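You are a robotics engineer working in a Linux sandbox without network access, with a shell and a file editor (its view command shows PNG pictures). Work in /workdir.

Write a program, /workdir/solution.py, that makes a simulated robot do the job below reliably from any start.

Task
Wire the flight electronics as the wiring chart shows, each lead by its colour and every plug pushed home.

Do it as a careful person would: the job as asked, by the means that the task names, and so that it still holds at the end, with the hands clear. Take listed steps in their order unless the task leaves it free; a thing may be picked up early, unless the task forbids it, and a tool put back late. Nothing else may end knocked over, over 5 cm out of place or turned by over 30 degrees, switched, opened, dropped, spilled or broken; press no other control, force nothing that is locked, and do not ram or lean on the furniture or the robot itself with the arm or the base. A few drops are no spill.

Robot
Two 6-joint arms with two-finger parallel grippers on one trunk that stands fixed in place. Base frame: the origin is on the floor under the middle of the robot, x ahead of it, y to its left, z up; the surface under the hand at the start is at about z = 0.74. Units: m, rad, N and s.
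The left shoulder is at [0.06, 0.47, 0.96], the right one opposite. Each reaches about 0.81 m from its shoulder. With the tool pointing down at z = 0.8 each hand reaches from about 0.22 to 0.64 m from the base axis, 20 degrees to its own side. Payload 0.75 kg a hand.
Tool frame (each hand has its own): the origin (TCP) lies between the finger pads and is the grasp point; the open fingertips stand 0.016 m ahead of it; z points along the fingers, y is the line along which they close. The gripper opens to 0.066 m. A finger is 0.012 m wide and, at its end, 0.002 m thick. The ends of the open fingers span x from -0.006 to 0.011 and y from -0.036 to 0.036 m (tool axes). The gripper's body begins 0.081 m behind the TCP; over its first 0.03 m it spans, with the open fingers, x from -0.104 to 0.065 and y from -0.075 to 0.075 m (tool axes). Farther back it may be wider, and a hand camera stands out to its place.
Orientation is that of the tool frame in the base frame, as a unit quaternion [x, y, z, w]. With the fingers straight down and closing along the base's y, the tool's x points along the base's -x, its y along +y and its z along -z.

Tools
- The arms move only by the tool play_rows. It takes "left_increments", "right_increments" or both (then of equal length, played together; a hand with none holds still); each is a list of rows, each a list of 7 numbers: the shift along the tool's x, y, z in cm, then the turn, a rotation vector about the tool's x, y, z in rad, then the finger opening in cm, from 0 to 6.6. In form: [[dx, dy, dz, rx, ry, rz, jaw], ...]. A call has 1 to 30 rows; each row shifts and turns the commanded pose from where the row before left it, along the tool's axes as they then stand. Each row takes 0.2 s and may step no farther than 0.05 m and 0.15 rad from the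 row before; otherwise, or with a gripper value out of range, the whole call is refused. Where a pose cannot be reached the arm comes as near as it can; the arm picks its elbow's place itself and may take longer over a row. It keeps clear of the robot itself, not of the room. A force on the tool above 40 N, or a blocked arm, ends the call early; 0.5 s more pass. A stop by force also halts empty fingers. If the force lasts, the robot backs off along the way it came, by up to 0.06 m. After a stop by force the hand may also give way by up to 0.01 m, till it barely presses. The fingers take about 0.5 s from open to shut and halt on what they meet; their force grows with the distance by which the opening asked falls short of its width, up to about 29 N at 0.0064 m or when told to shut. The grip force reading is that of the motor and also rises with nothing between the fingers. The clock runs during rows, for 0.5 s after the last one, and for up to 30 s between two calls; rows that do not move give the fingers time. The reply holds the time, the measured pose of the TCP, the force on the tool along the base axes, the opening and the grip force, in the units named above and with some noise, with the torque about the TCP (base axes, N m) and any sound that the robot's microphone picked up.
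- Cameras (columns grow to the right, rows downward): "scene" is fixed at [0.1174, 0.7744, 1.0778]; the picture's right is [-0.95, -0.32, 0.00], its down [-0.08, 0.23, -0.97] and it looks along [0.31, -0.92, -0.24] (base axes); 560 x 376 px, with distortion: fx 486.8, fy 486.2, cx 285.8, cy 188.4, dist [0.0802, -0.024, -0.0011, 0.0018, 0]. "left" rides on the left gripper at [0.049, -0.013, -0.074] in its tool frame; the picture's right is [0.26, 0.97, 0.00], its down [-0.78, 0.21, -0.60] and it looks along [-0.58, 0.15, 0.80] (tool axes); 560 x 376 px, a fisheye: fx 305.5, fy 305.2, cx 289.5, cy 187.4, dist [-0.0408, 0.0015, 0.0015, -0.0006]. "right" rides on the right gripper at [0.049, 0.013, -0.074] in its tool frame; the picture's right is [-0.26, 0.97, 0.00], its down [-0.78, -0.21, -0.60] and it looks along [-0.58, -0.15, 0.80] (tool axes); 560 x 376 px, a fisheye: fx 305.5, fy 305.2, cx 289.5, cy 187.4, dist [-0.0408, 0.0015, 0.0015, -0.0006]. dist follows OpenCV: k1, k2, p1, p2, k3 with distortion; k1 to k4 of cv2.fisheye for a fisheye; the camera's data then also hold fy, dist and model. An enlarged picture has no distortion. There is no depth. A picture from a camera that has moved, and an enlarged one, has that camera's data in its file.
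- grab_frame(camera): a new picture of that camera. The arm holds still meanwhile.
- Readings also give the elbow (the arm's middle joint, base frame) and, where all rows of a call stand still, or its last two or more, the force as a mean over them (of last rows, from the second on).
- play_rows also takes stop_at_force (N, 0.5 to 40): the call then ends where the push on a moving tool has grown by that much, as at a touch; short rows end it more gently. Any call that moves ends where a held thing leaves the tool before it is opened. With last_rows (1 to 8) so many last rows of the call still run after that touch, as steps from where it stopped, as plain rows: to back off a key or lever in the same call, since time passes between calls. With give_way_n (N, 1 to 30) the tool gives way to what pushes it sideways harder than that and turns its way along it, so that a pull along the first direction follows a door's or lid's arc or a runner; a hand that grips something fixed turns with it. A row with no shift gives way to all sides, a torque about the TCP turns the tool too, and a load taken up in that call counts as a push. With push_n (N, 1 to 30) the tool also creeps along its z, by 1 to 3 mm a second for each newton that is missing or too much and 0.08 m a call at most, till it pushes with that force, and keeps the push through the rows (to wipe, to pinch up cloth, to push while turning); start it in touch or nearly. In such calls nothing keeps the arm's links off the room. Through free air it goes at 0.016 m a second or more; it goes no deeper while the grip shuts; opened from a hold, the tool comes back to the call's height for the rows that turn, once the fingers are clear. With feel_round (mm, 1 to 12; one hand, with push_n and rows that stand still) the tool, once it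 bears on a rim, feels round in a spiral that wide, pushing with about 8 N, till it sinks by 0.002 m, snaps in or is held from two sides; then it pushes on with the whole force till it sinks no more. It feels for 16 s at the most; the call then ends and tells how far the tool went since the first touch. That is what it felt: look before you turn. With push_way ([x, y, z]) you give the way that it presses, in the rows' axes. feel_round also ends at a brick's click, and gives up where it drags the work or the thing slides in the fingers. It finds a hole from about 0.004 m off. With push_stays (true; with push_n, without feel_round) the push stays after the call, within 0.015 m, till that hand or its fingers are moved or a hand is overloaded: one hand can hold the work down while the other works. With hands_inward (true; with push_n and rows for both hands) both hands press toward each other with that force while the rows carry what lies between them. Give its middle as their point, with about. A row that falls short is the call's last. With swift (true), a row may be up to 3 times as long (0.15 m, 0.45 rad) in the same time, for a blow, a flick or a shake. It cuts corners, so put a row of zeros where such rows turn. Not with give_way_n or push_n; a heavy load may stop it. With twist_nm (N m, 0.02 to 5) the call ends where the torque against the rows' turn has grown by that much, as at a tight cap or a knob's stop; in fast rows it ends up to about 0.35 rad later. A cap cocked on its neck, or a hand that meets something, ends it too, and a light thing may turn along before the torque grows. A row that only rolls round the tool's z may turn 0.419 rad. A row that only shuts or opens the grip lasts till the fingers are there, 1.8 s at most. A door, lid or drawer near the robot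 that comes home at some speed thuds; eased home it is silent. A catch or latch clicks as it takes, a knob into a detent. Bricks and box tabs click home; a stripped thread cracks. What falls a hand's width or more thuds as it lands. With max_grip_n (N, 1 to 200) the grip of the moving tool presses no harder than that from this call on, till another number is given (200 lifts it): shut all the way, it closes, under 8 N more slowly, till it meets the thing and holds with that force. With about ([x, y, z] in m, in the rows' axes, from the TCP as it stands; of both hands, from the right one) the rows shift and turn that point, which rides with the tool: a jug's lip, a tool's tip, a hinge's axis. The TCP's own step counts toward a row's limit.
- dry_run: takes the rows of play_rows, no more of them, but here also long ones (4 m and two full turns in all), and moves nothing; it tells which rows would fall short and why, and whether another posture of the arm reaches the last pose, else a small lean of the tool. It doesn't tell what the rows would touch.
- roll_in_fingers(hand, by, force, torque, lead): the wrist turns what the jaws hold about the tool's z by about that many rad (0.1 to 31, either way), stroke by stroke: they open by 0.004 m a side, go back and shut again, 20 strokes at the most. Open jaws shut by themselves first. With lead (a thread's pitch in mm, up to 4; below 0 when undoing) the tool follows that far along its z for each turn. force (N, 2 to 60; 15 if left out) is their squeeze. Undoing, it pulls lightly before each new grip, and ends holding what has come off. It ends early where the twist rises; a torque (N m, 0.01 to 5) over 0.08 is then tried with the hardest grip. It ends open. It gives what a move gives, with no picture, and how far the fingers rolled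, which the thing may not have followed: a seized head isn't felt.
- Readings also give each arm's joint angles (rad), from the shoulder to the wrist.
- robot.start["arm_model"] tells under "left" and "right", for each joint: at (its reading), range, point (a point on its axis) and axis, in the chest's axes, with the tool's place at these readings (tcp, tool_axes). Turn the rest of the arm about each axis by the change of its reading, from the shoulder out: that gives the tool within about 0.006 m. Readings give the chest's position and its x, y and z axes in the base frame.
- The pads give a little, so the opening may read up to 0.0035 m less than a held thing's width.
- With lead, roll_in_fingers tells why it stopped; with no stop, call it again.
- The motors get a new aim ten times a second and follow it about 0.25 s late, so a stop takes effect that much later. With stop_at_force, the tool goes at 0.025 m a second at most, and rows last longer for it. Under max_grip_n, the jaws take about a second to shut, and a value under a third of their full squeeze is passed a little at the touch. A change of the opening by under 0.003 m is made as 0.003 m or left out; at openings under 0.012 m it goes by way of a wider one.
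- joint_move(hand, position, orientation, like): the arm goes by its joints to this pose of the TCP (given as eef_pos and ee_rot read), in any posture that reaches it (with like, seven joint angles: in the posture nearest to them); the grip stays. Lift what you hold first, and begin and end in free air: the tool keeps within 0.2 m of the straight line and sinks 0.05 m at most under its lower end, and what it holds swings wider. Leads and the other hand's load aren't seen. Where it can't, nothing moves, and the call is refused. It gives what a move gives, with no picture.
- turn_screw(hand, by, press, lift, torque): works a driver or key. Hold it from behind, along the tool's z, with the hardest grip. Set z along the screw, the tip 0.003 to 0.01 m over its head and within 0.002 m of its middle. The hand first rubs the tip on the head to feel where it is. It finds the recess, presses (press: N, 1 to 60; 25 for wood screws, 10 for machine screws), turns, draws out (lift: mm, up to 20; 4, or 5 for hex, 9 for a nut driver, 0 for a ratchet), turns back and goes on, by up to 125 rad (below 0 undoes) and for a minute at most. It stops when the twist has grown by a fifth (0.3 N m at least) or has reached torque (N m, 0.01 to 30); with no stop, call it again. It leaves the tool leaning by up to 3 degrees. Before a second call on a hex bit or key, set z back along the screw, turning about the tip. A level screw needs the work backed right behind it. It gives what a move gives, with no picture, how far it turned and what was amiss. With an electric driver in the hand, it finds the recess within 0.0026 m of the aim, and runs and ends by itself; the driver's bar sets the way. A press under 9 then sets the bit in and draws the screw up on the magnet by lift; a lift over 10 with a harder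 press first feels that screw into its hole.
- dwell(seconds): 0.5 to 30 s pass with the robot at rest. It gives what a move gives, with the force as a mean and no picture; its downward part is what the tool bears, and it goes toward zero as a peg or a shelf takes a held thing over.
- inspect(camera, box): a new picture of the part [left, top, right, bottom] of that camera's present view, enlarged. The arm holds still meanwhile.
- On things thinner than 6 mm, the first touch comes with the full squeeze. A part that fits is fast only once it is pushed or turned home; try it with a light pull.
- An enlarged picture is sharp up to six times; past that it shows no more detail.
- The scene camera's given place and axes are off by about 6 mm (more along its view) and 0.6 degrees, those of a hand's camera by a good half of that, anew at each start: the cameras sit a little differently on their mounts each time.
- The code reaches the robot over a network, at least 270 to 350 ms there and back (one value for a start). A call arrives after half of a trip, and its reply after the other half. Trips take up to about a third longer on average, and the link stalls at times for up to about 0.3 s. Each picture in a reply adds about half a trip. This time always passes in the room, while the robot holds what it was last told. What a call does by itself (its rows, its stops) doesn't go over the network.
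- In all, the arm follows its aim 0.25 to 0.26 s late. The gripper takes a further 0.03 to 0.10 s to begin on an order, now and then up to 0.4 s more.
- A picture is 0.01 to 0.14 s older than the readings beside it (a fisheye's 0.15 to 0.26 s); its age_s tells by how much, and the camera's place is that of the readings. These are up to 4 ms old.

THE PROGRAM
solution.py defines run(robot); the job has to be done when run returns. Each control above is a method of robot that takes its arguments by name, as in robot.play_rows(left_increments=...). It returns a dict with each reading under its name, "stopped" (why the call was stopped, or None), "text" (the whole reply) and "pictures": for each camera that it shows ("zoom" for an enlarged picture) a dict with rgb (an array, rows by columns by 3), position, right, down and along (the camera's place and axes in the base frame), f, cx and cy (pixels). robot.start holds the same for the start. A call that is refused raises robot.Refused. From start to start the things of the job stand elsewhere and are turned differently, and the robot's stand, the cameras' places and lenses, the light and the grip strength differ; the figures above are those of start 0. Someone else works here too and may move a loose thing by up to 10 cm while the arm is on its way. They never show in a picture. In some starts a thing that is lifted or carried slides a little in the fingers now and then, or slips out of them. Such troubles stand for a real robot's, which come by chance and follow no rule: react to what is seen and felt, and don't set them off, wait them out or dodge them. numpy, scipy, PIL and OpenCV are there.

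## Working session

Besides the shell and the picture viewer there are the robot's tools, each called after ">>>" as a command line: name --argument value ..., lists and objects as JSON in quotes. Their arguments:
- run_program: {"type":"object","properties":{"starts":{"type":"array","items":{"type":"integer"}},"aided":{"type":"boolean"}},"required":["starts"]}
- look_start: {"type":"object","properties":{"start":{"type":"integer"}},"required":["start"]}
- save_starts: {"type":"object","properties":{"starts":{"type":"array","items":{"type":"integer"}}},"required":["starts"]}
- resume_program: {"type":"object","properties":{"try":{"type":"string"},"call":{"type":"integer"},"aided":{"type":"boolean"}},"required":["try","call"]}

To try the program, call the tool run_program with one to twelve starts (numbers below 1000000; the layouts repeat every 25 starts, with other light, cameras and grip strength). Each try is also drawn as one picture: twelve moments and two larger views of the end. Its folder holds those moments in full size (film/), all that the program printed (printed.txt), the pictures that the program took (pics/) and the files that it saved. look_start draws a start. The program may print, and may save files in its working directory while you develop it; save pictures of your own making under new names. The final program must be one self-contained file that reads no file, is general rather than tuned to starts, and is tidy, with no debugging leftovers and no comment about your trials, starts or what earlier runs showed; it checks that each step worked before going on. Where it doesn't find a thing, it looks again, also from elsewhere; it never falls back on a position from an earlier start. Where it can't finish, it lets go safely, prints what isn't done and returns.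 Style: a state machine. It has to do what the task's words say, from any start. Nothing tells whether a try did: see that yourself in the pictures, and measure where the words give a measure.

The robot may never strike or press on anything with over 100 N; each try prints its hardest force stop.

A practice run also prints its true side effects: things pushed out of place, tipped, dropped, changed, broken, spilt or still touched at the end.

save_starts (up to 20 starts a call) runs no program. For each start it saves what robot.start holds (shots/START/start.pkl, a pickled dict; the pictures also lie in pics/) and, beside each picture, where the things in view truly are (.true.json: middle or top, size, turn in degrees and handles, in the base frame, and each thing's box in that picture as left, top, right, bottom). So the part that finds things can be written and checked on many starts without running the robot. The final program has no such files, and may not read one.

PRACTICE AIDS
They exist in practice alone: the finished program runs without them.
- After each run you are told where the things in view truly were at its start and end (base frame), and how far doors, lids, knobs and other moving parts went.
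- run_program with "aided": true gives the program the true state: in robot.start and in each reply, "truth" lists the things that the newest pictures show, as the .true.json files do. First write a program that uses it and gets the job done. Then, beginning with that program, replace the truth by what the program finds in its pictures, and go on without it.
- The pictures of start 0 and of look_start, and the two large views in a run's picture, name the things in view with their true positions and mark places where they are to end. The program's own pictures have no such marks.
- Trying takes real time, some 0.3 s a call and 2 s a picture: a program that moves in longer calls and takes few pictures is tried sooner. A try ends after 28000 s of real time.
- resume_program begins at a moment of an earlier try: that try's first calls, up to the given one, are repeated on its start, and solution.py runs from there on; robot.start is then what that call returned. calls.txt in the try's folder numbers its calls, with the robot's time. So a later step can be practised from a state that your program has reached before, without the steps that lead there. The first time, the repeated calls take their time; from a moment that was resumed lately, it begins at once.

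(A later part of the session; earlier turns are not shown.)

View /workdir/tmp/a.png

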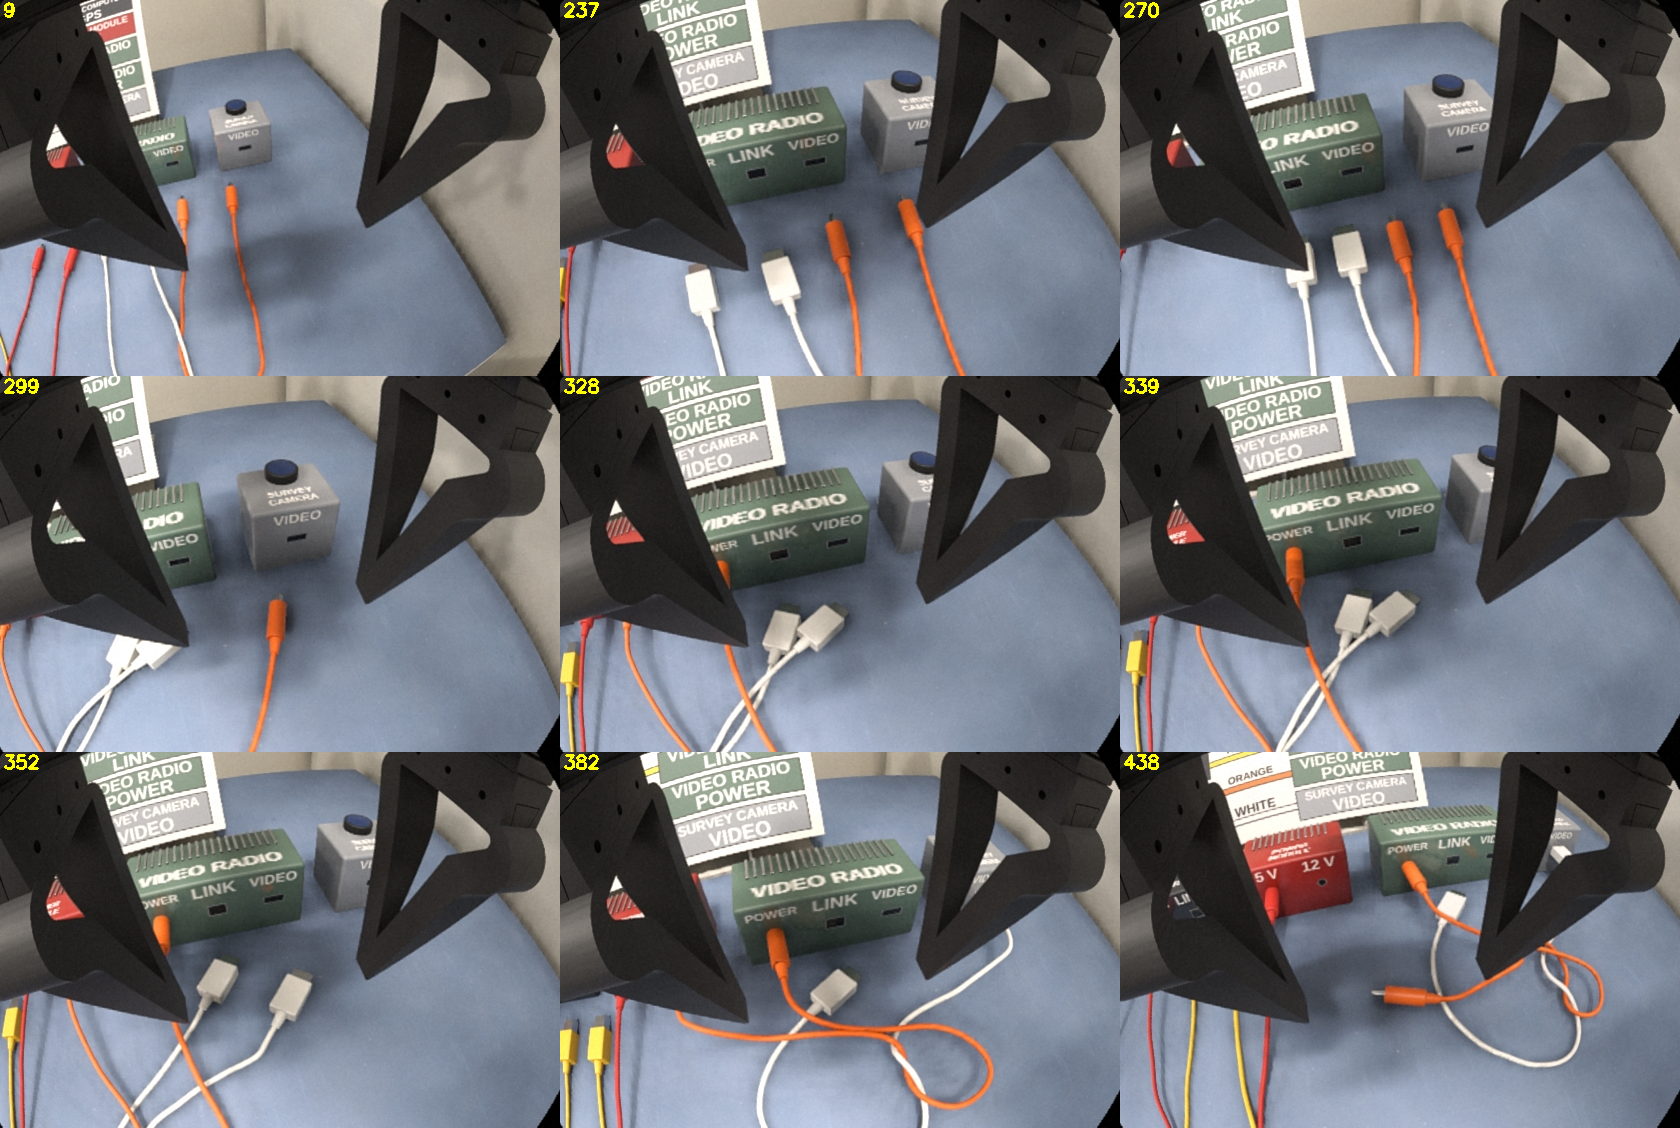

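```bash
cd /workdir; ls *.py | tr '\n' ' '; cat dev.py; cat src/a_geom.py
```

```text
bake.py bias.py bird.py boot.py calib.py crop.py dev.py ed.py ex1.py ex2.py ex3.py ex4.py ex5.py ex6.py exlib.py fake.py geo.py glyphs.py gs.py jl.py kin.py lib.py mg.py mkjob.py mkwords.py mont.py mont2.py pk.py plot.py ps.py rd.py rough.py showlog.py sm.py solution.py stiff.py stiff2.py sysid.py t_aim.py t_ask.py t_bead.py t_col.py t_coll.py t_cord.py t_cov.py t_cross.py t_desc.py t_err.py t_err2.py t_err3.py t_err4.py t_fing.py t_fix.py t_fp.py t_gap.py t_gs.py t_h19.py t_hover.py t_hv.py t_ik.py t_loc.py t_plan.py t_reach.py t_room.py t_row.py t_smoke.py t_spot.py t_spread.py t_sv.py t_tip.py t_tipplan.py t_tone.py t_white.py tl.py viz.py 
# ======== development wrapper ========
import pickle, time, io, glob, traceback
np.set_printoptions(suppress=True,precision=1,linewidth=250)
LOG=[]; TRACE=io.StringIO(); REPLAY=None; REC=None; LIMIT=900
def fmt(x):
    if isinstance(x,np.ndarray):
        if x.shape==(4,4): x=np.r_[x[:3,3]*1000,turn_of(x[:3,:3])/DEG]
        elif x.shape==(6,) and np.abs(x[:3]).max()<0.3 and np.abs(x).max()<1: x=x*[1e3,1e3,1e3,57.3,57.3,57.3]
        return '['+' '.join('%.1f'%v for v in x.ravel())+']'
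    return str(x)
def note(*a): print(REC.n if REC else 0,*map(fmt,a),file=TRACE)
class Rec:
    def __init__(s,r):
        s.r=r; s.n=0; s.Refused=r.Refused; s.start=r.start; s.old=[]
        if REPLAY:
            s.start,L=pickle.load(open(glob.glob('/workdir/runs/%s/log.pkl'%REPLAY[0])[0],'rb')); s.old=L[:REPLAY[1]]
        s.last=s.start
    def __getattr__(s,name):
        def f(**k):
            if s.n>=LIMIT: raise RuntimeError('call limit')
            if s.n<len(s.old):
                n0,k0,o,_=s.old[s.n]; assert n0==name,(s.n,n0,name)
                for key in k:
                    if key.endswith('increments') and (np.shape(k[key])!=np.shape(k0.get(key)) or not np.allclose(k[key],k0[key],atol=2e-3)): note('REPLAY DIFFERS')
                k=k0
            else: o=getattr(s.r,name)(**k)
            s.n+=1
            if 'clock' in o:
                s.last=o
                extra=[l for l in o['text'].split('\n') if 'out of reach' in l or not l.startswith(('left','right','chest','clock','stops so'))]
                if extra or o['stopped']: note('  TEXT t=%.0f'%o['clock'],o['stopped'] or '',' / '.join(extra)[:260])
            LOG.append((name,k,o,s.last))
            return o
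        return f
    def save(s): pickle.dump((s.start,LOG),open('log.pkl','wb')); open('trace.txt','w').write(TRACE.getvalue())
final_run=run
def run(robot):
    global REC
    REC=Rec(robot)
    try: final_run(REC)
    except Exception: print(traceback.format_exc()[-120:]); note(traceback.format_exc())
    finally: REC.save()
PRESET=None; ONLY=None; TINTS=None
def preset():
    init=Job.__init__
    def patched(s,robot):
        init(s,robot); s.is_reviewed=True
        for name in PRESET: port=PORTS[name]; s.lead_at[port].filled.append(port)
        for side in TINTS or (): s.hands[side].tint=np.array(TINTS[side])
        for lead in s.leads:
            if ONLY and lead.colour not in ONLY: lead.tries=99
    Job.__init__=patched
def describe(row,plan):
    out=[]
    for moves,cleared in plan:
        was={(p.lead,p.number):p for p in row}
        out.append(' '.join('%s%d@%d'%(p.lead.colour[0],p.lead.ports.index(p.port),round(p.y*1000)) for p in cleared if p!=was[p.lead,p.number])+' '+''.join('%s%d'%(p.lead.colour[0].upper(),p.lead.ports.index(p.port)) for p in moves))
        row=cleared
    return ','.join(out)
import collections
import itertools

import cv2
import numpy as np
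from scipy.spatial.transform import Rotation

MM = 0.001
DEG = np.pi / 180
EX, EY, EZ = np.eye(3)


# ---------------------------------------------------------------------------------------------
# Geometry. A pose is a 4 x 4 matrix; a step is (shift, turn) in the outer frame's axes.
# ---------------------------------------------------------------------------------------------

def turn(vector):
    return cv2.Rodrigues(np.asarray(vector, float).reshape(3))[0]


def turn_of(matrix):
    return Rotation.from_matrix(matrix).as_rotvec()


def pose(place=(0, 0, 0), axes=None):
    out = np.eye(4)
    out[:3, 3] = place
    if axes is not None:
        out[:3, :3] = axes
    return out


def inverse(frame):
    return pose(-frame[:3, :3].T @ frame[:3, 3], frame[:3, :3].T)


def apply(frame, points):
    return points @ frame[:3, :3].T + frame[:3, 3]


def stepped(frame, step):
    return pose(frame[:3, 3] + step[:3], turn(step[3:6]) @ frame[:3, :3])


def shifted(frame, shift):
    return pose(frame[:3, 3] + shift, frame[:3, :3])


def step_between(first, second):
    return np.r_[second[:3, 3] - first[:3, 3], turn_of(second[:3, :3] @ first[:3, :3].T)]


def square(matrix):
    return Rotation.from_matrix(np.array(matrix, float)).as_matrix()


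def unit(vectors):
    return vectors / (np.linalg.norm(vectors, axis=-1, keepdims=True) + 1e-12)


def heading(direction):
    return np.arctan2(direction[1], direction[0])


def wrapped(angle):
    return (angle + np.pi) % (2 * np.pi) - np.pi


def spread(shift, angle):
    """Covariance of a pose that is good to about this shift and this angle."""
    return np.diag(np.r_[np.broadcast_to(shift, 3), np.broadcast_to(angle, 3)] ** 2)


def sample(image, pixels):
    """Image values at an array of (column, row) places."""
    shape = pixels.shape[:-1]
    grid = pixels.astype(np.float32).reshape(-1, shape[-1], 2)
    return cv2.remap(image, grid, None, cv2.INTER_LINEAR).reshape(shape + image.shape[2:])


def crest(values):
    """Place (between samples) and height of the highest value in each row."""
    rows = np.arange(len(values))
    at = 1 + np.argmax(values[:, 1:-1], axis=1)
    before, top, after = values[rows, at - 1], values[rows, at], values[rows, at + 1]
    bend = np.minimum(before + after - 2 * top, -1e-9)
    is_crest = (top >= before) & (top >= after)
    return at + np.clip((before - after) / (2 * bend), -1, 1), np.where(is_crest, top, 0)


def edge_matches(grey, seen, cells, normals, size):
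    """How well edges at these (row, column) cells, with normals toward the light, fit at each shift."""
    slopes = np.dstack(np.gradient(cv2.GaussianBlur(grey, (0, 0), 1.0))) * seen[..., None]
    slopes /= np.sqrt((slopes ** 2).sum(axis=2, keepdims=True) + 0.12 ** 2)
    model = np.zeros((*size, 2), np.float32)
    np.add.at(model, tuple(np.round(cells).astype(int).T), normals / np.linalg.norm(normals, axis=1).sum())
    return cv2.matchTemplate(slopes.astype(np.float32), model, cv2.TM_CCORR)


def highest(scores):
    return np.array(np.unravel_index(np.argmax(scores), scores.shape))


class Picture:
    """A hand camera's picture, plain or enlarged.

    `read` is the camera's pose as the arm reads it; `camera` is its best known pose at the bench, and `doubt`
    the covariance of that.
    """

    def __init__(self, data):
        self.rgb = np.asarray(data["rgb"], np.float32)
        self.grey = np.sqrt(self.rgb.mean(axis=2) + 6)
        self.size = np.array(self.grey.shape[::-1])
        self.focal = np.array([data["f"], data.get("fy", data["f"])], float)
        self.centre = np.array([data["cx"], data["cy"]], float)
        self.fisheye = np.array(data["dist"], float) if data.get("model") == "fisheye" else None
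        axes = np.array([data["right"], data["down"], data["along"]], float).T
        self.read = pose(data["position"], square(axes))
        self.hidden = np.zeros(self.grey.shape, np.uint8)
        self.camera = self.doubt = self.mat = None

    def project(self, points):
        """Pixels of points given in the camera's frame."""
        if self.fisheye is None:
            flat = points[..., :2] / np.maximum(points[..., 2:], 1e-4)
        else:
            radius = np.hypot(points[..., 0], points[..., 1]) + 1e-12
            angle = np.arctan2(radius, points[..., 2])
            bent = angle * np.polyval(np.r_[self.fisheye[::-1], 1], np.minimum(angle, 1.4) ** 2)
            flat = points[..., :2] * (bent / radius)[..., None]
        return flat * self.focal + self.centre

    def rays(self, pixels):
        """Unit directions, in the camera's frame, of these pixels."""
        flat = (np.asarray(pixels, float) - self.centre) / self.focal
        if self.fisheye is None:
            return unit(np.concatenate([flat, np.ones(flat.shape[:-1] + (1,))], axis=-1))
        bent = np.linalg.norm(flat, axis=-1, keepdims=True) + 1e-12
        angle = bent
        for _ in range(6):
            angle = bent / np.polyval(np.r_[self.fisheye[::-1], 1], angle ** 2)
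        return np.concatenate([flat / bent * np.sin(angle), np.cos(angle)], axis=-1)

    def shows(self, pixels, margin=2):
        inside = np.all((pixels > margin) & (pixels < self.size - 1 - margin), axis=-1)
        if self.fisheye is not None:
            inside &= np.linalg.norm((pixels - self.centre) / self.focal, axis=-1) < 0.98
        return inside

    def hide(self, points, margin=0.0, rank=1):
        """Marks the hull of these points (camera frame) as covered; nearer covers have a higher rank."""
        hull = cv2.convexHull(np.round(self.project(points)).astype(np.int32))
        width = int(2 * margin * self.focal[0] / np.linalg.norm(points.mean(axis=0))) + 1
        cover = cv2.polylines(cv2.fillConvexPoly(np.zeros_like(self.hidden), hull, rank), [hull], True, rank, width)
        self.hidden = np.maximum(self.hidden, cover)

    def shows_freely(self, pixels, margin=2, rank=0):
        return self.shows(pixels, margin) & (sample(self.hidden, pixels) <= rank)


def fit_pose(residuals, start, prior, covariance, scale, rounds=3):
    """Robust least squares for a pose. Returns it, its covariance and the residuals' weights."""
    frame, information = start, np.linalg.inv(covariance)
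    for _ in range(rounds):
        now = residuals(frame)
        slopes = np.stack([(residuals(stepped(frame, s)) - now) / 1e-6 for s in np.eye(6) * 1e-6], 1)
        weights = 1 / (1 + (now / scale) ** 2) ** 2
        normal = slopes.T @ (slopes * weights[:, None]) + information
        pull = slopes.T @ (weights * now) + information @ step_between(prior, frame)
        frame = stepped(frame, -np.linalg.solve(normal, pull))
    return frame, np.linalg.inv(normal), weights
```

```bash
cd /workdir && cat src/d_plug.py; cat src/g_plan.py
```

```text
# ---------------------------------------------------------------------------------------------
# Plugs. Plug frame: origin in the middle of the shoulder, x along the nose, z up as it lies.
# ---------------------------------------------------------------------------------------------

CORD_RADIUS = 2.0 * MM


# Each kind of plug, in mm: the length, width and height of its body, its nose, and the rounding of its edges.
PLUGS = {"jack": (28.4, 11.2, 11.2, 12, 0.5), "barrel": (28.2, 12.2, 12.2, 8, 0.6), "flat": (28.4, 17.3, 10.2, 8, 1.4),
         "square": (28.5, 17.3, 13.2, 11, 1.5), "video": (28.2, 19.4, 10.5, 8, 1.4)}

# Each lead: its kind of plug, and its hue, the leeway in that, and its least saturation against the mat.
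LEADS = {"green": ("jack", -135, 32, 0.35), "blue": ("flat", 130, 35, 0.22),
         "red": ("barrel", -9, 19, 0.45), "orange": ("barrel", -45, 18, 0.45),
         "yellow": ("square", -80, 18, 0.45), "white": ("video", None, None, None)}


class Shape:
    """A lead's plug as it lies: a round or flat body with a boot behind it and a nose in front."""

    def __init__(self, colour, is_on_edge=False):
        self.colour, self.kind, self.is_on_edge = colour, LEADS[colour][0], is_on_edge
        self.length, self.width, self.height, self.nose, rounding = np.array(PLUGS[self.kind]) * MM
        mouth_width, mouth_height, self.is_round = MOUTHS[self.kind]
        if is_on_edge:
            self.width, self.height, mouth_width, mouth_height = self.height, self.width, mouth_height, mouth_width
        self.back = -(self.length + 12 * MM)
        self.tip = np.array([[x, y * mouth_width * MM / 2, z * mouth_height * MM / 2]
                             for x in (0, self.nose) for y in (-1, 1) for z in (-1, 1)])
        self.body = self.rounded_body(rounding)
        self.boot = np.vstack([self.ring(-self.length, 4.05 * MM), self.ring(self.back, 2.6 * MM)])
        self.cord = np.vstack([self.ring(self.back, 1.15 * CORD_RADIUS),
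                               self.ring(self.back - 8 * MM, 1.5 * CORD_RADIUS)])

    def width_at(self, station):
        """The width so far behind the shoulder."""
        return self.width if station < self.length else 7 * MM if station < -self.back else 2 * CORD_RADIUS

    @staticmethod
    def ring(x, radius):
        angles = np.arange(32) * np.pi / 16
        return np.c_[np.full(32, x), radius * np.cos(angles), radius * np.sin(angles)]

    def rounded_body(self, rounding):
        arc = np.linspace(0, np.pi / 2, 4)
        if self.is_round:
            return np.vstack([self.ring(-self.length / 2 + end * (self.length / 2 - rounding * (1 - np.sin(a))),
                                        self.width / 2 - rounding * (1 - np.cos(a)))
                              for end in (-1, 1) for a in arc])
        octant = np.array([[np.cos(a) * np.cos(b), np.cos(a) * np.sin(b), np.sin(a)] for a in arc for b in arc])
        core = np.array([self.length, self.width, self.height]) / 2 - rounding
        signs = np.array([[a, b, c] for a in (-1, 1) for b in (-1, 1) for c in (-1, 1)])
        return (signs[:, None] * (core + rounding * octant)).reshape(-1, 3) - [self.length / 2, 0, 0]


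SHAPES = {shape.kind: shape for shape in map(Shape, LEADS)}


def ramp(values, middle, width):
    return np.clip((values - middle) / width + 0.5, 0, 1)


def chroma_of(rgb):
    logs = np.log(rgb + 8)
    return np.stack([logs[..., 0] - logs[..., 1], logs[..., 2] - logs[..., 1]], axis=-1), logs.mean(axis=-1)


def mat_tint(picture):
    """The mat's chroma where it is not overexposed, in a plain picture from above whose upper middle it fills."""
    width, height = picture.size
    rough = np.median(chroma_of(picture.rgb[:height // 4, width // 4:3 * width // 4].reshape(-1, 3))[0], axis=0)
    rgb = cv2.blur(picture.rgb, (5, 5))[::3, ::3].reshape(-1, 3)
    chroma, level = chroma_of(rgb)
    alike = (np.abs(chroma - rough - [0, 0.04]) < [0.06, 0.1]).all(axis=1) & (level > 4.6) & (rgb.max(axis=1) < 242)
    return np.median(chroma[alike], axis=0) if alike.sum() > 200 else rough


def mat_colour(picture, tint):
    """The mat's chroma and its brightness in this picture."""
    chroma, level = chroma_of(cv2.blur(picture.rgb, (5, 5))[:picture.size[1] // 2:4, ::4].reshape(-1, 3))
    alike = (np.linalg.norm(chroma - tint, axis=1) < 0.08) & (level > 4.0)
    return tint, np.percentile(level[alike], 70) if alike.sum() > 50 else 4.9


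def likeness(rgb, colour, mat):
    """How much these pixels look like a lead of that colour, from 0 to 1."""
    chroma, level = chroma_of(rgb)
    chroma = chroma - mat[0]
    _, hue, leeway, least = LEADS[colour]
    saturation = np.linalg.norm(chroma, axis=-1)
    if hue is None:
        paler = np.where(rgb[..., 2] < 248, 1.5 * (chroma[..., 0] - chroma[..., 1]), 3.3 * chroma[..., 0])
        return ramp(paler + 0.7 * np.maximum(level - mat[1], -0.12), 0.26, 0.25) * ramp(-saturation, -0.36, 0.12)
    off_hue = np.abs(wrapped(np.arctan2(chroma[..., 1], chroma[..., 0]) - hue * DEG)) / DEG
    return ramp(saturation, least, 0.8 * least) * ramp(-off_hue, -leeway, 10)


def plug_template(shape, yaw, cell):
    """Weights round a lying plug's middle: positive on its body, boot and cord, negative beside them."""
    steps = np.arange(-round(0.046 / cell), round(0.046 / cell) + 1) * cell
    x, y = np.meshgrid(steps, steps, indexing="ij")
    along = x * np.cos(yaw) + y * np.sin(yaw) - shape.length / 2
    aside = np.abs(y * np.cos(yaw) - x * np.sin(yaw))
    half = shape.width / 2
    body = (along < 0) & (along > -shape.length)
    tail = (along <= -shape.length) & (along > shape.back - 0.012)
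    zones = [(0.45, body & (aside < half) & (aside > 0.003)), (0.35, body & (aside <= 0.003)),
             (0.2, tail & (aside < 0.0025)),
             (-0.5, (along < 0) & (along > shape.back) & (aside > half + 0.004) & (aside < half + 0.008)),
             (-0.25, tail & (along < -shape.length - 0.004) & (aside > 0.006) & (aside < 0.011)),
             (-0.3, (along > 0.005) & (along < 0.025) & (aside < half))]
    return sum(weight * zone / zone.sum() for weight, zone in zones).astype(np.float32)


def spot_plugs(picture, shape, middle, span, yaws=np.arange(36) * 10 * DEG, least=0.42):
    """Such plugs that lie on the mat within `span` of a place, as (score, pose), best first."""
    cell = 1.2 * MM
    count = round((span + 0.046) / cell)
    steps = np.arange(-count, count + 1) * cell
    x, y = np.meshgrid(middle[0] + steps[middle[0] + steps < 0.035], middle[1] + steps, indexing="ij")
    pixels = picture.project(apply(inverse(picture.camera), np.stack([x, y, 0 * x + shape.height / 2], axis=-1)))
    on_mat = x + (x - picture.camera[0, 3]) * shape.height / 2 / picture.camera[2, 3] < -0.003
    on_mat &= (x > -MAT_DEPTH) & (y > MAT_ENDS[0]) & (y < MAT_ENDS[1])
    alike = likeness(sample(picture.rgb, pixels), shape.colour, picture.mat) * on_mat * picture.shows_freely(pixels)
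    templates = [plug_template(shape, yaw, cell) for yaw in yaws]
    border, found = len(templates[0]) // 2, []
    while len(found) < 2 and min(alike.shape) > 2 * border and alike.sum() * cell ** 2 > 1e-4:
        scores = np.array([cv2.matchTemplate(alike.astype(np.float32), template, cv2.TM_CCORR)
                           for template in templates])
        if scores.max() < least:
            break
        k, row, column = highest(scores)
        centre = [x[row + border, 0], y[0, column + border], shape.height / 2]
        plug = pose(centre, turn(yaws[k] * EZ)) @ pose(shape.length / 2 * EX)
        found.append((float(scores.max()), plug))
        along, aside, _ = np.moveaxis(apply(inverse(plug), np.stack([x, y, 0 * x], axis=-1)), -1, 0)
        alike[(along < 0.008) & (along > shape.back) & (np.abs(aside) < shape.width / 2 + 0.003)] = 0
    return found


def silhouette(picture, shape, plug, count=150):
    """Points of the outline of a plug's body and boot, its pose given in the camera's frame.

    Each point lies between two corners of the model. Returns their numbers, its share of the way
    between them and the outward normals in the picture.
    """
    corners = np.vstack([shape.body, shape.boot, shape.cord])
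    pixels = picture.project(apply(plug, corners))
    starts = np.cumsum([0, len(shape.body), len(shape.boot), len(shape.cord)])
    hulls = [first + cv2.convexHull(pixels[first:last].astype(np.float32), returnPoints=False)[:, 0]
             for first, last in zip(starts, starts[1:])]
    lengths = [np.linalg.norm(pixels[np.roll(hull, -1)] - pixels[hull], axis=1) for hull in hulls]
    spacing = max((lengths[0].sum() + lengths[1].sum()) / count, 1.5)
    found = []
    for part in (0, 1):
        hull, ends = hulls[part], np.cumsum(lengths[part])
        marks = np.arange(spacing / 2, ends[-1], spacing)
        side = np.searchsorted(ends, marks)
        first, second = hull[side], np.roll(hull, -1)[side]
        share = 1 - (ends[side] - marks) / lengths[part][side]
        run = pixels[second] - pixels[first]
        places = pixels[first] + share[:, None] * run
        normals = unit(run[:, ::-1] * [1, -1])
        normals *= np.sign(((places - pixels[hull].mean(axis=0)) * normals).sum(axis=1))[:, None]
        others = [pixels[other].astype(np.float32) for k, other in enumerate(hulls) if k != part]
        free = [all(cv2.pointPolygonTest(other, tuple(map(float, place)), True) < -0.4 * spacing for other in others)
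                for place in places]
        found.append((first[free], second[free], share[free], normals[free]))
    return [np.concatenate(column) for column in zip(*found)]


def on_model(shape, first, second, share):
    corners = np.vstack([shape.body, shape.boot])
    return corners[first] + share[:, None] * (corners[second] - corners[first])


def colour_edges(picture, colour, middle, normals, reach, is_close=False):
    """Along each normal, where that colour ends; and whether it clearly does.

    Once the guess is close, a change of shade counts too where the background has the same colour.
    """
    stride = max(reach / 6, 0.6)
    lines = middle[:, None] + (stride * np.arange(-11, 12))[:, None] * normals[:, None]
    rgb = sample(picture.rgb, lines)
    alike = likeness(rgb, colour, picture.mat)
    sums = np.cumsum(np.c_[np.zeros(len(rgb)), alike], axis=1)
    at = np.arange(5, 18)
    steps = ((sums[:, at - 1] - sums[:, at - 5]) - (sums[:, at + 6] - sums[:, at + 2])) / 4
    change = np.linalg.norm(np.sqrt(rgb[:, at + 1] + 6) - np.sqrt(rgb[:, at - 1] + 6), axis=-1)
    steps[is_close & (alike.min(axis=1) > 0.5) & (change.max(axis=1) > 0.35 + 2 * np.median(change, axis=1))] = 1
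    clear = steps.max(axis=1, keepdims=True)
    best = np.argmax(change * (steps > 0.7 * clear) * (0.5 + steps), axis=1)
    near = np.abs(np.arange(13) - best[:, None]) <= 1
    place, height = crest(np.where(near, change, 0))
    found = picture.shows(lines).all(axis=1) & (clear[:, 0] > 0.4) & (height > 0)
    return middle + ((place - 6) * stride)[:, None] * normals, found


def fit_plug(picture, shape, camera, prior, covariance, reach, rank=0):
    """Fits a plug's pose to its outline, from a guess good to about `reach`. Both poses are in one frame.

    Returns the pose and the share of the outline in sight that matches.
    """
    colour, view, plug = shape.colour, inverse(camera), prior
    for reach in np.geomspace(reach, 0.45 * MM, 2 + int(2.2 * np.log(reach / (0.45 * MM)))):
        first, second, share, normals = silhouette(picture, shape, view @ plug)
        points = on_model(shape, first, second, share)
        gain = picture.focal[0] / np.linalg.norm(apply(view @ plug, points).mean(axis=0))
        middle = picture.project(apply(view @ plug, points))
        in_sight = picture.shows_freely(middle[None], 8, rank)[0]
        edges, found = colour_edges(picture, colour, middle, normals, reach * gain, reach < MM)
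        by_nose = (points[:, 0] > -MM) & (np.abs(points[:, 1]) < shape.tip[:, 1].max())
        found &= in_sight & ~(by_nose & (reach > 1.5 * MM) & (colour == "white"))
        if found.sum() < 12:
            return prior, 0.0
        sigma = 1.5 * np.hypot(0.5, 0.1 * MM * gain)

        def residuals(frame):
            offsets = picture.project(apply(view @ frame, points[found])) - edges[found]
            return (offsets * normals[found]).sum(axis=1) / sigma

        plug = fit_pose(residuals, plug, prior, covariance, max(1.5, 0.6 * reach * gain / sigma), 2)[0]
    return plug, float((np.abs(residuals(plug)) < 1.35).sum() / max(in_sight.sum(), 0.6 * len(points)))


def hide_plug(picture, shape, plug, margin):
    """Marks a plug, its pose given in the camera's frame, as covering what is behind it."""
    for part in (shape.tip, shape.body, shape.boot, shape.cord):
        picture.hide(apply(plug, part), margin)


def hide_other_leads(picture, colour, margin):
    """Marks whatever has another lead's colour, and so many pixels round it, as covered."""
    others = np.max([likeness(picture.rgb, other, picture.mat) for other in LEADS if other != colour], axis=0)
    solid = cv2.morphologyEx((others > 0.85).astype(np.uint8), cv2.MORPH_OPEN, np.ones((margin, margin), np.uint8))
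    picture.hidden = np.maximum(picture.hidden, cv2.dilate(solid, np.ones((2 * margin + 1,) * 2, np.uint8)))


def fit_lying(picture, shape, plug, doubt, reach):
    """Fits a plug that lies level on the mat, or is tilted by a cord; `doubt` is the covariance of the guess."""
    level = pose(plug[:3, 3], turn(heading(plug[:3, 0]) * EZ))
    fitted, match = fit_plug(picture, shape, picture.camera, level, doubt, reach)
    if match < 0.85:
        rolls = [0] if shape.is_round else [0, -20 * DEG, 20 * DEG]
        guesses = [level @ pose(-back * EX, turn(dip * EY) @ turn(roll * EX))
                   for back, dip in ((0, 0), (5 * MM, 0), (2 * MM, 22 * DEG)) for roll in rolls]
        fits = [fit_plug(picture, shape, picture.camera, guess, doubt + spread(2 * MM, 6 * DEG), reach)
                for guess in guesses]
        tilted = max(fits, key=lambda fit: fit[1] * (fit[0][2, 2] > np.cos(45 * DEG)))
        if tilted[1] > match + 0.08 and tilted[0][2, 2] > np.cos(45 * DEG):
            return tilted
    return fitted, match


def fit_either_way(picture, shape, plug, doubt, reach):
    """Fits a plug on the mat that may be flat or on its edge. Returns its pose, the match and its shape as it lies."""
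    fitted, match = fit_lying(picture, shape, plug, doubt, reach)
    if match < 0.8 and not shape.is_round:
        other = Shape(shape.colour, not shape.is_on_edge)
        turned = fit_lying(picture, other, shifted(plug, (other.height - shape.height) / 2 * EZ), doubt, reach)
        if turned[1] > max(match + 0.15, 0.6):
            return *turned, other
    return fitted, match, shape


# ---------------------------------------------------------------------------------------------
# Grasps: where and how to take a plug.
# ---------------------------------------------------------------------------------------------

CARRY_HEIGHT = 0.062   # of a carried plug
TRAVEL_HEIGHT = 0.10   # of the empty tool
STAGING_GAP = 0.045    # from here the mat is behind a held plug in the picture
MAT_CLEARANCE = 2.8 * MM  # of the open fingertips, which come forward as they shut
FINGER_ROOM = 4.5 * MM  # a finger's end needs this much free mat beside a plug
LEAST_SPARE = -1.5 * MM  # with less room than that, a plug is first drawn clear
BEST_STATION = 18 * MM
PLUGGING_STATIONS = np.array([15, 18, 21]) * MM
BOOT_STATION = 37 * MM
MOVING_STATIONS = np.array([9, 12, 15, 18, 21, 24, 37, 50, 62]) * MM
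PLUGGING_PITCHES = np.arange(15, 46, 5) * DEG
MOVING_PITCHES = np.array([15, 5, 25, 35, -10, 45]) * DEG
TIPPING_ROLLS = np.array([-25, 38]) * DEG  # of the tool as it takes a plug that lies on its edge, and as it lets go
ALL_CLEAR = {BEST_STATION: (0.03, 0.03)}


def middle_of(plug):
    return apply(plug, np.array([-0.015, 0, 0]))


def distance(plug, other):
    return np.linalg.norm((middle_of(plug) - middle_of(other))[:2])


def at_socket(port, depth=None, up=0.0):
    """The plug's pose with its nose this deep in the socket (home if not given)."""
    nose = SHAPES[port.kind].nose
    return pose(port.place + [0 if depth is None else depth - nose, 0, up])


def way_in(port):
    """The poses through which a carried plug comes to its socket."""
    return [at_socket(port, -STAGING_GAP, up=CARRY_HEIGHT - SOCKET_HEIGHT),
            at_socket(port, -STAGING_GAP, up=0.004), at_socket(port)]


def raised(place, height):
    """The tool drawn back along its fingers till it stands that much higher."""
    return shifted(place, height / place[2, 2] * place[:3, 2])


def strikes(place, opening, ports):
    """Whether the gripper would touch the mat, the units, the chart, the wall or the plugs in these ports."""
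    if any(z < (0.05 if x > -0.06 else 0.008) for x, _, z in apply(place, GRIPPER_BODY)):
        return True
    fingers = [finger_corners(opening, side) for side in (-1, 1)]
    fingers += [(corners[4:] + corners[:-4]) / 2 for corners in fingers]
    x, y, z = apply(place, np.vstack([GRIPPER_BODY] + fingers)).T
    if np.any((x > -0.002) & (z < UNIT_HEIGHT + 0.018) | (x > 0.045 + 0.17 * z) | (y < MAT_ENDS[0])):
        return True
    for port in ports:
        shape = SHAPES[port.kind]
        x, y, z = apply(inverse(place), port.place - np.outer(np.arange(0, 0.052, 0.004), EX)).T
        front, back, _, outer = (np.interp(-z, -FINGER[:, 0], column) for column in FINGER.T[1:])
        radius = np.where(np.arange(len(x)) * 0.004 < shape.length, shape.width / 2, 0.004) + 0.001
        if np.any((z < FINGERTIP[2] + radius) & (x > front - 0.005) & (x < back + 0.005)
                  & (np.abs(y) < opening / 2 + outer + radius)):
            return True
    return False


def clutter(picture, colour, points):
    """How much the picture shows other leads, and the lead of that colour, at a grid of points."""
    pixels = picture.project(apply(inverse(picture.camera), points))
    rgb, seen = sample(picture.rgb, pixels), picture.shows_freely(pixels) & (points[..., 0] < -0.006)
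    others = np.max([likeness(rgb, other, picture.mat) for other in LEADS if other != colour], axis=0)
    return others * seen, likeness(rgb, colour, picture.mat) * seen


def free_room(picture, shape, plug):
    """For each station along a lying plug, how far it is free to the right and left of its axis, and above.

    The room above counts as less than the plug's half width where a cord lies on it.
    """
    def solid(mask):
        return cv2.morphologyEx(mask.astype(np.uint8), cv2.MORPH_OPEN, np.ones((4, 4), np.uint8))

    cell = 0.5 * MM
    along, aside = np.meshgrid(np.arange(-0.08, 0.01, cell), np.arange(-0.03, 0.0301, cell), indexing="ij")
    top, half = (0.35 * np.where(along > -shape.length, size, 6 * MM) for size in (shape.height, shape.width))
    others, own = clutter(picture, shape.colour, apply(plug, np.stack([along, aside, top], axis=-1)))
    is_plug = (along < -2 * MM) & (along > shape.back) & (np.abs(aside) < half)
    count, patches = cv2.connectedComponents(solid(others - own > 0.6))
    across = [k for k in range(1, count) if min((patches[part] == k).sum() for part in (is_plug, ~is_plug)) > 40]
    crossed = along[np.isin(patches, across) & is_plug]
    hide_plug(picture, shape, inverse(picture.camera) @ plug, 0.7 * MM)
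    points = apply(plug, np.stack([along, aside, 0 * along + CORD_RADIUS - shape.height / 2], axis=-1))
    others, own = clutter(picture, shape.colour, points)
    taken = solid(np.maximum(others, own * ((along > shape.back) | (np.abs(aside) > 0.012))) > 0.55) > 0
    rooms = {}
    for station in MOVING_STATIONS:
        blocked = aside[taken & (np.abs(along + station) < 0.009)]
        above = shape.width_at(station) / 2 - cell if np.any(np.abs(crossed + station) < 0.009) else 0.03
        rooms[station] = np.array([-blocked[blocked <= 0].max(initial=-0.03),
                                   blocked[blocked >= 0].min(initial=0.03), above])
    return rooms


def is_covered(shape, rooms, up_to=BOOT_STATION):
    """Whether a cord seems to lie across the plug, between its nose and this station."""
    return any(min(room) < shape.width / 2 for station, room in rooms.items() if station <= up_to)


def is_way_free(picture, shape, plug, spot, station):
    """Whether fingers that hold the plug there meet no other lead on the straight way to the spot."""
    fingers = np.array([[-station, side * (shape.width / 2 + MM), 0] for side in (-1, 0, 1)])
    points = np.linspace(apply(plug, fingers), apply(spot, fingers), 2 + int(distance(plug, spot) / (1.5 * MM)))
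    points[..., 2] = 2 * CORD_RADIUS
    return (clutter(picture, shape.colour, points)[0] > 0.55).sum() < 3


def squared(plug):
    """The plug's pose without any roll."""
    level = unit(np.cross(EZ, plug[:3, 0]))
    return pose(plug[:3, 3], np.c_[plug[:3, 0], level, np.cross(plug[:3, 0], level)])


class Grasp:
    """A way to take a plug: with which hand and lean, how far behind its shoulder, and how far apart the fingers."""

    def __init__(self, hand, shape, pitch, roll, station, room, is_on_mat=True):
        self.hand, self.shape, self.pitch, self.roll, self.station = hand, shape, pitch, roll, station
        self.width = shape.width_at(station)
        self.spare = np.min(room) - self.width / 2 - FINGER_ROOM
        right, left = np.clip((np.array(room[:2]) - self.width / 2 - 2.5 * MM) / 2, 2 * MM, (4.5 if roll else 7) * MM)
        self.opening, self.aside = self.width + right + left, (left - right) / 2
        clearance = MAT_CLEARANCE if station < shape.length else MAT_CLEARANCE / 2
        clearance += (self.opening / 2 + MM) * np.sin(abs(roll))
        self.reach = (shape.height / 2 - clearance) / np.cos(roll) if is_on_mat else 8 * MM

    def place(self, plug, is_shut=False):
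        """The tool's place at the plug, its fingertips by `reach` beyond the plug's axis.

        The tool leans along with a plug whose nose clearly points up or down.
        """
        dip = np.clip(-np.arcsin(plug[2, 0]), -25 * DEG, 25 * DEG)
        axes = tool_axes(heading(plug[:3, 0]), self.pitch - dip + np.clip(dip, -5 * DEG, 5 * DEG))
        axes = turn(self.roll * plug[:3, 0]) @ axes
        beyond = (self.reach - (FINGERTIP[0] - PAD_MIDDLE) * np.sin(abs(self.pitch))) / np.cos(self.pitch)
        pad = np.array([PAD_MIDDLE, 0, FINGERTIP[2] - beyond])
        return pose(apply(plug, -self.station * EX) + (not is_shut) * self.aside * axes[:, 1] - axes @ pad, axes)

    def held(self, plug):
        """The plug's pose in the tool frame once the fingers have centred and squared it."""
        return inverse(self.place(plug, is_shut=True)) @ squared(plug)


def way_through(*places):
    return [places[0]] + [place for first, last in zip(places, places[1:]) for place in line(first, last, 0.07, 0.3)]


def lifted(plug):
    """Where a plug goes from the mat: up and a little back, clear of the plugs that are in."""
    place = plug[:3, 3] - 0.015 * plug[:3, 0]
    return pose([min(place[0], -0.05), place[1], CARRY_HEIGHT], plug[:3, :3])


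def choose_grasp(hands, shape, plug, goals, rooms, pitches, ports, roll=0.0, is_on_mat=True):
    """The easiest grasp with which a hand can take the plug and carry it through the goal poses, or None."""
    best, least = None, np.inf
    for hand, pitch in itertools.product(hands, pitches):
        grasps = [Grasp(hand, shape, pitch, roll, station, room, is_on_mat) for station, room in rooms.items()]
        grasps = [grasp for grasp in grasps if not strikes(grasp.place(plug), grasp.opening, ports)]
        if not grasps:
            continue
        grasp = max(grasps, key=lambda way: min(way.spare, 0.004) - 0.2 * abs(way.station - BEST_STATION))
        tool = inverse(grasp.held(plug))
        lever = abs(apply(hand.bench, goals[-1][:3, 3])[1] - hand.pivots[0, 1])
        cost = abs(pitch - 17 * DEG) / (10 * DEG) + 5 * lever - min(grasp.spare, 0) / MM
        if cost < least and not strikes(goals[-1] @ tool, grasp.width, ports if roll else []):
            over = pose(lifted(plug)[:3, 3])
            ease = hand.ease(way_through(*(goal @ tool for goal in [over, plug, lifted(plug)] + goals)))
            if ease > 0 and cost + 2 * (1 - ease) < least:
                best, least = grasp, cost + 2 * (1 - ease)
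    return best


def viewing_place(hand, point, ports):
    """A place from which the hand's camera sees a point of the mat between the open fingers, or None."""
    facing = heading(apply(hand.bench, point) - hand.pivots[0])
    for yaw, pitch in [(yaw, pitch) for yaw in (0, facing / 2) for pitch in np.array([3, 12, 22, 32]) * DEG]:
        axes = tool_axes(yaw, pitch)
        eye = hand.true_mount[:3, 3]
        ray = axes @ unit(FINGERTIP * [0.5, 0, 1] - eye)
        place = pose(point + ray * 0.185 / ray[2] - axes @ eye, axes)
        if hand.ease([place]) > 0.3 and not strikes(place, OPEN, ports):
            return place
    return None
```

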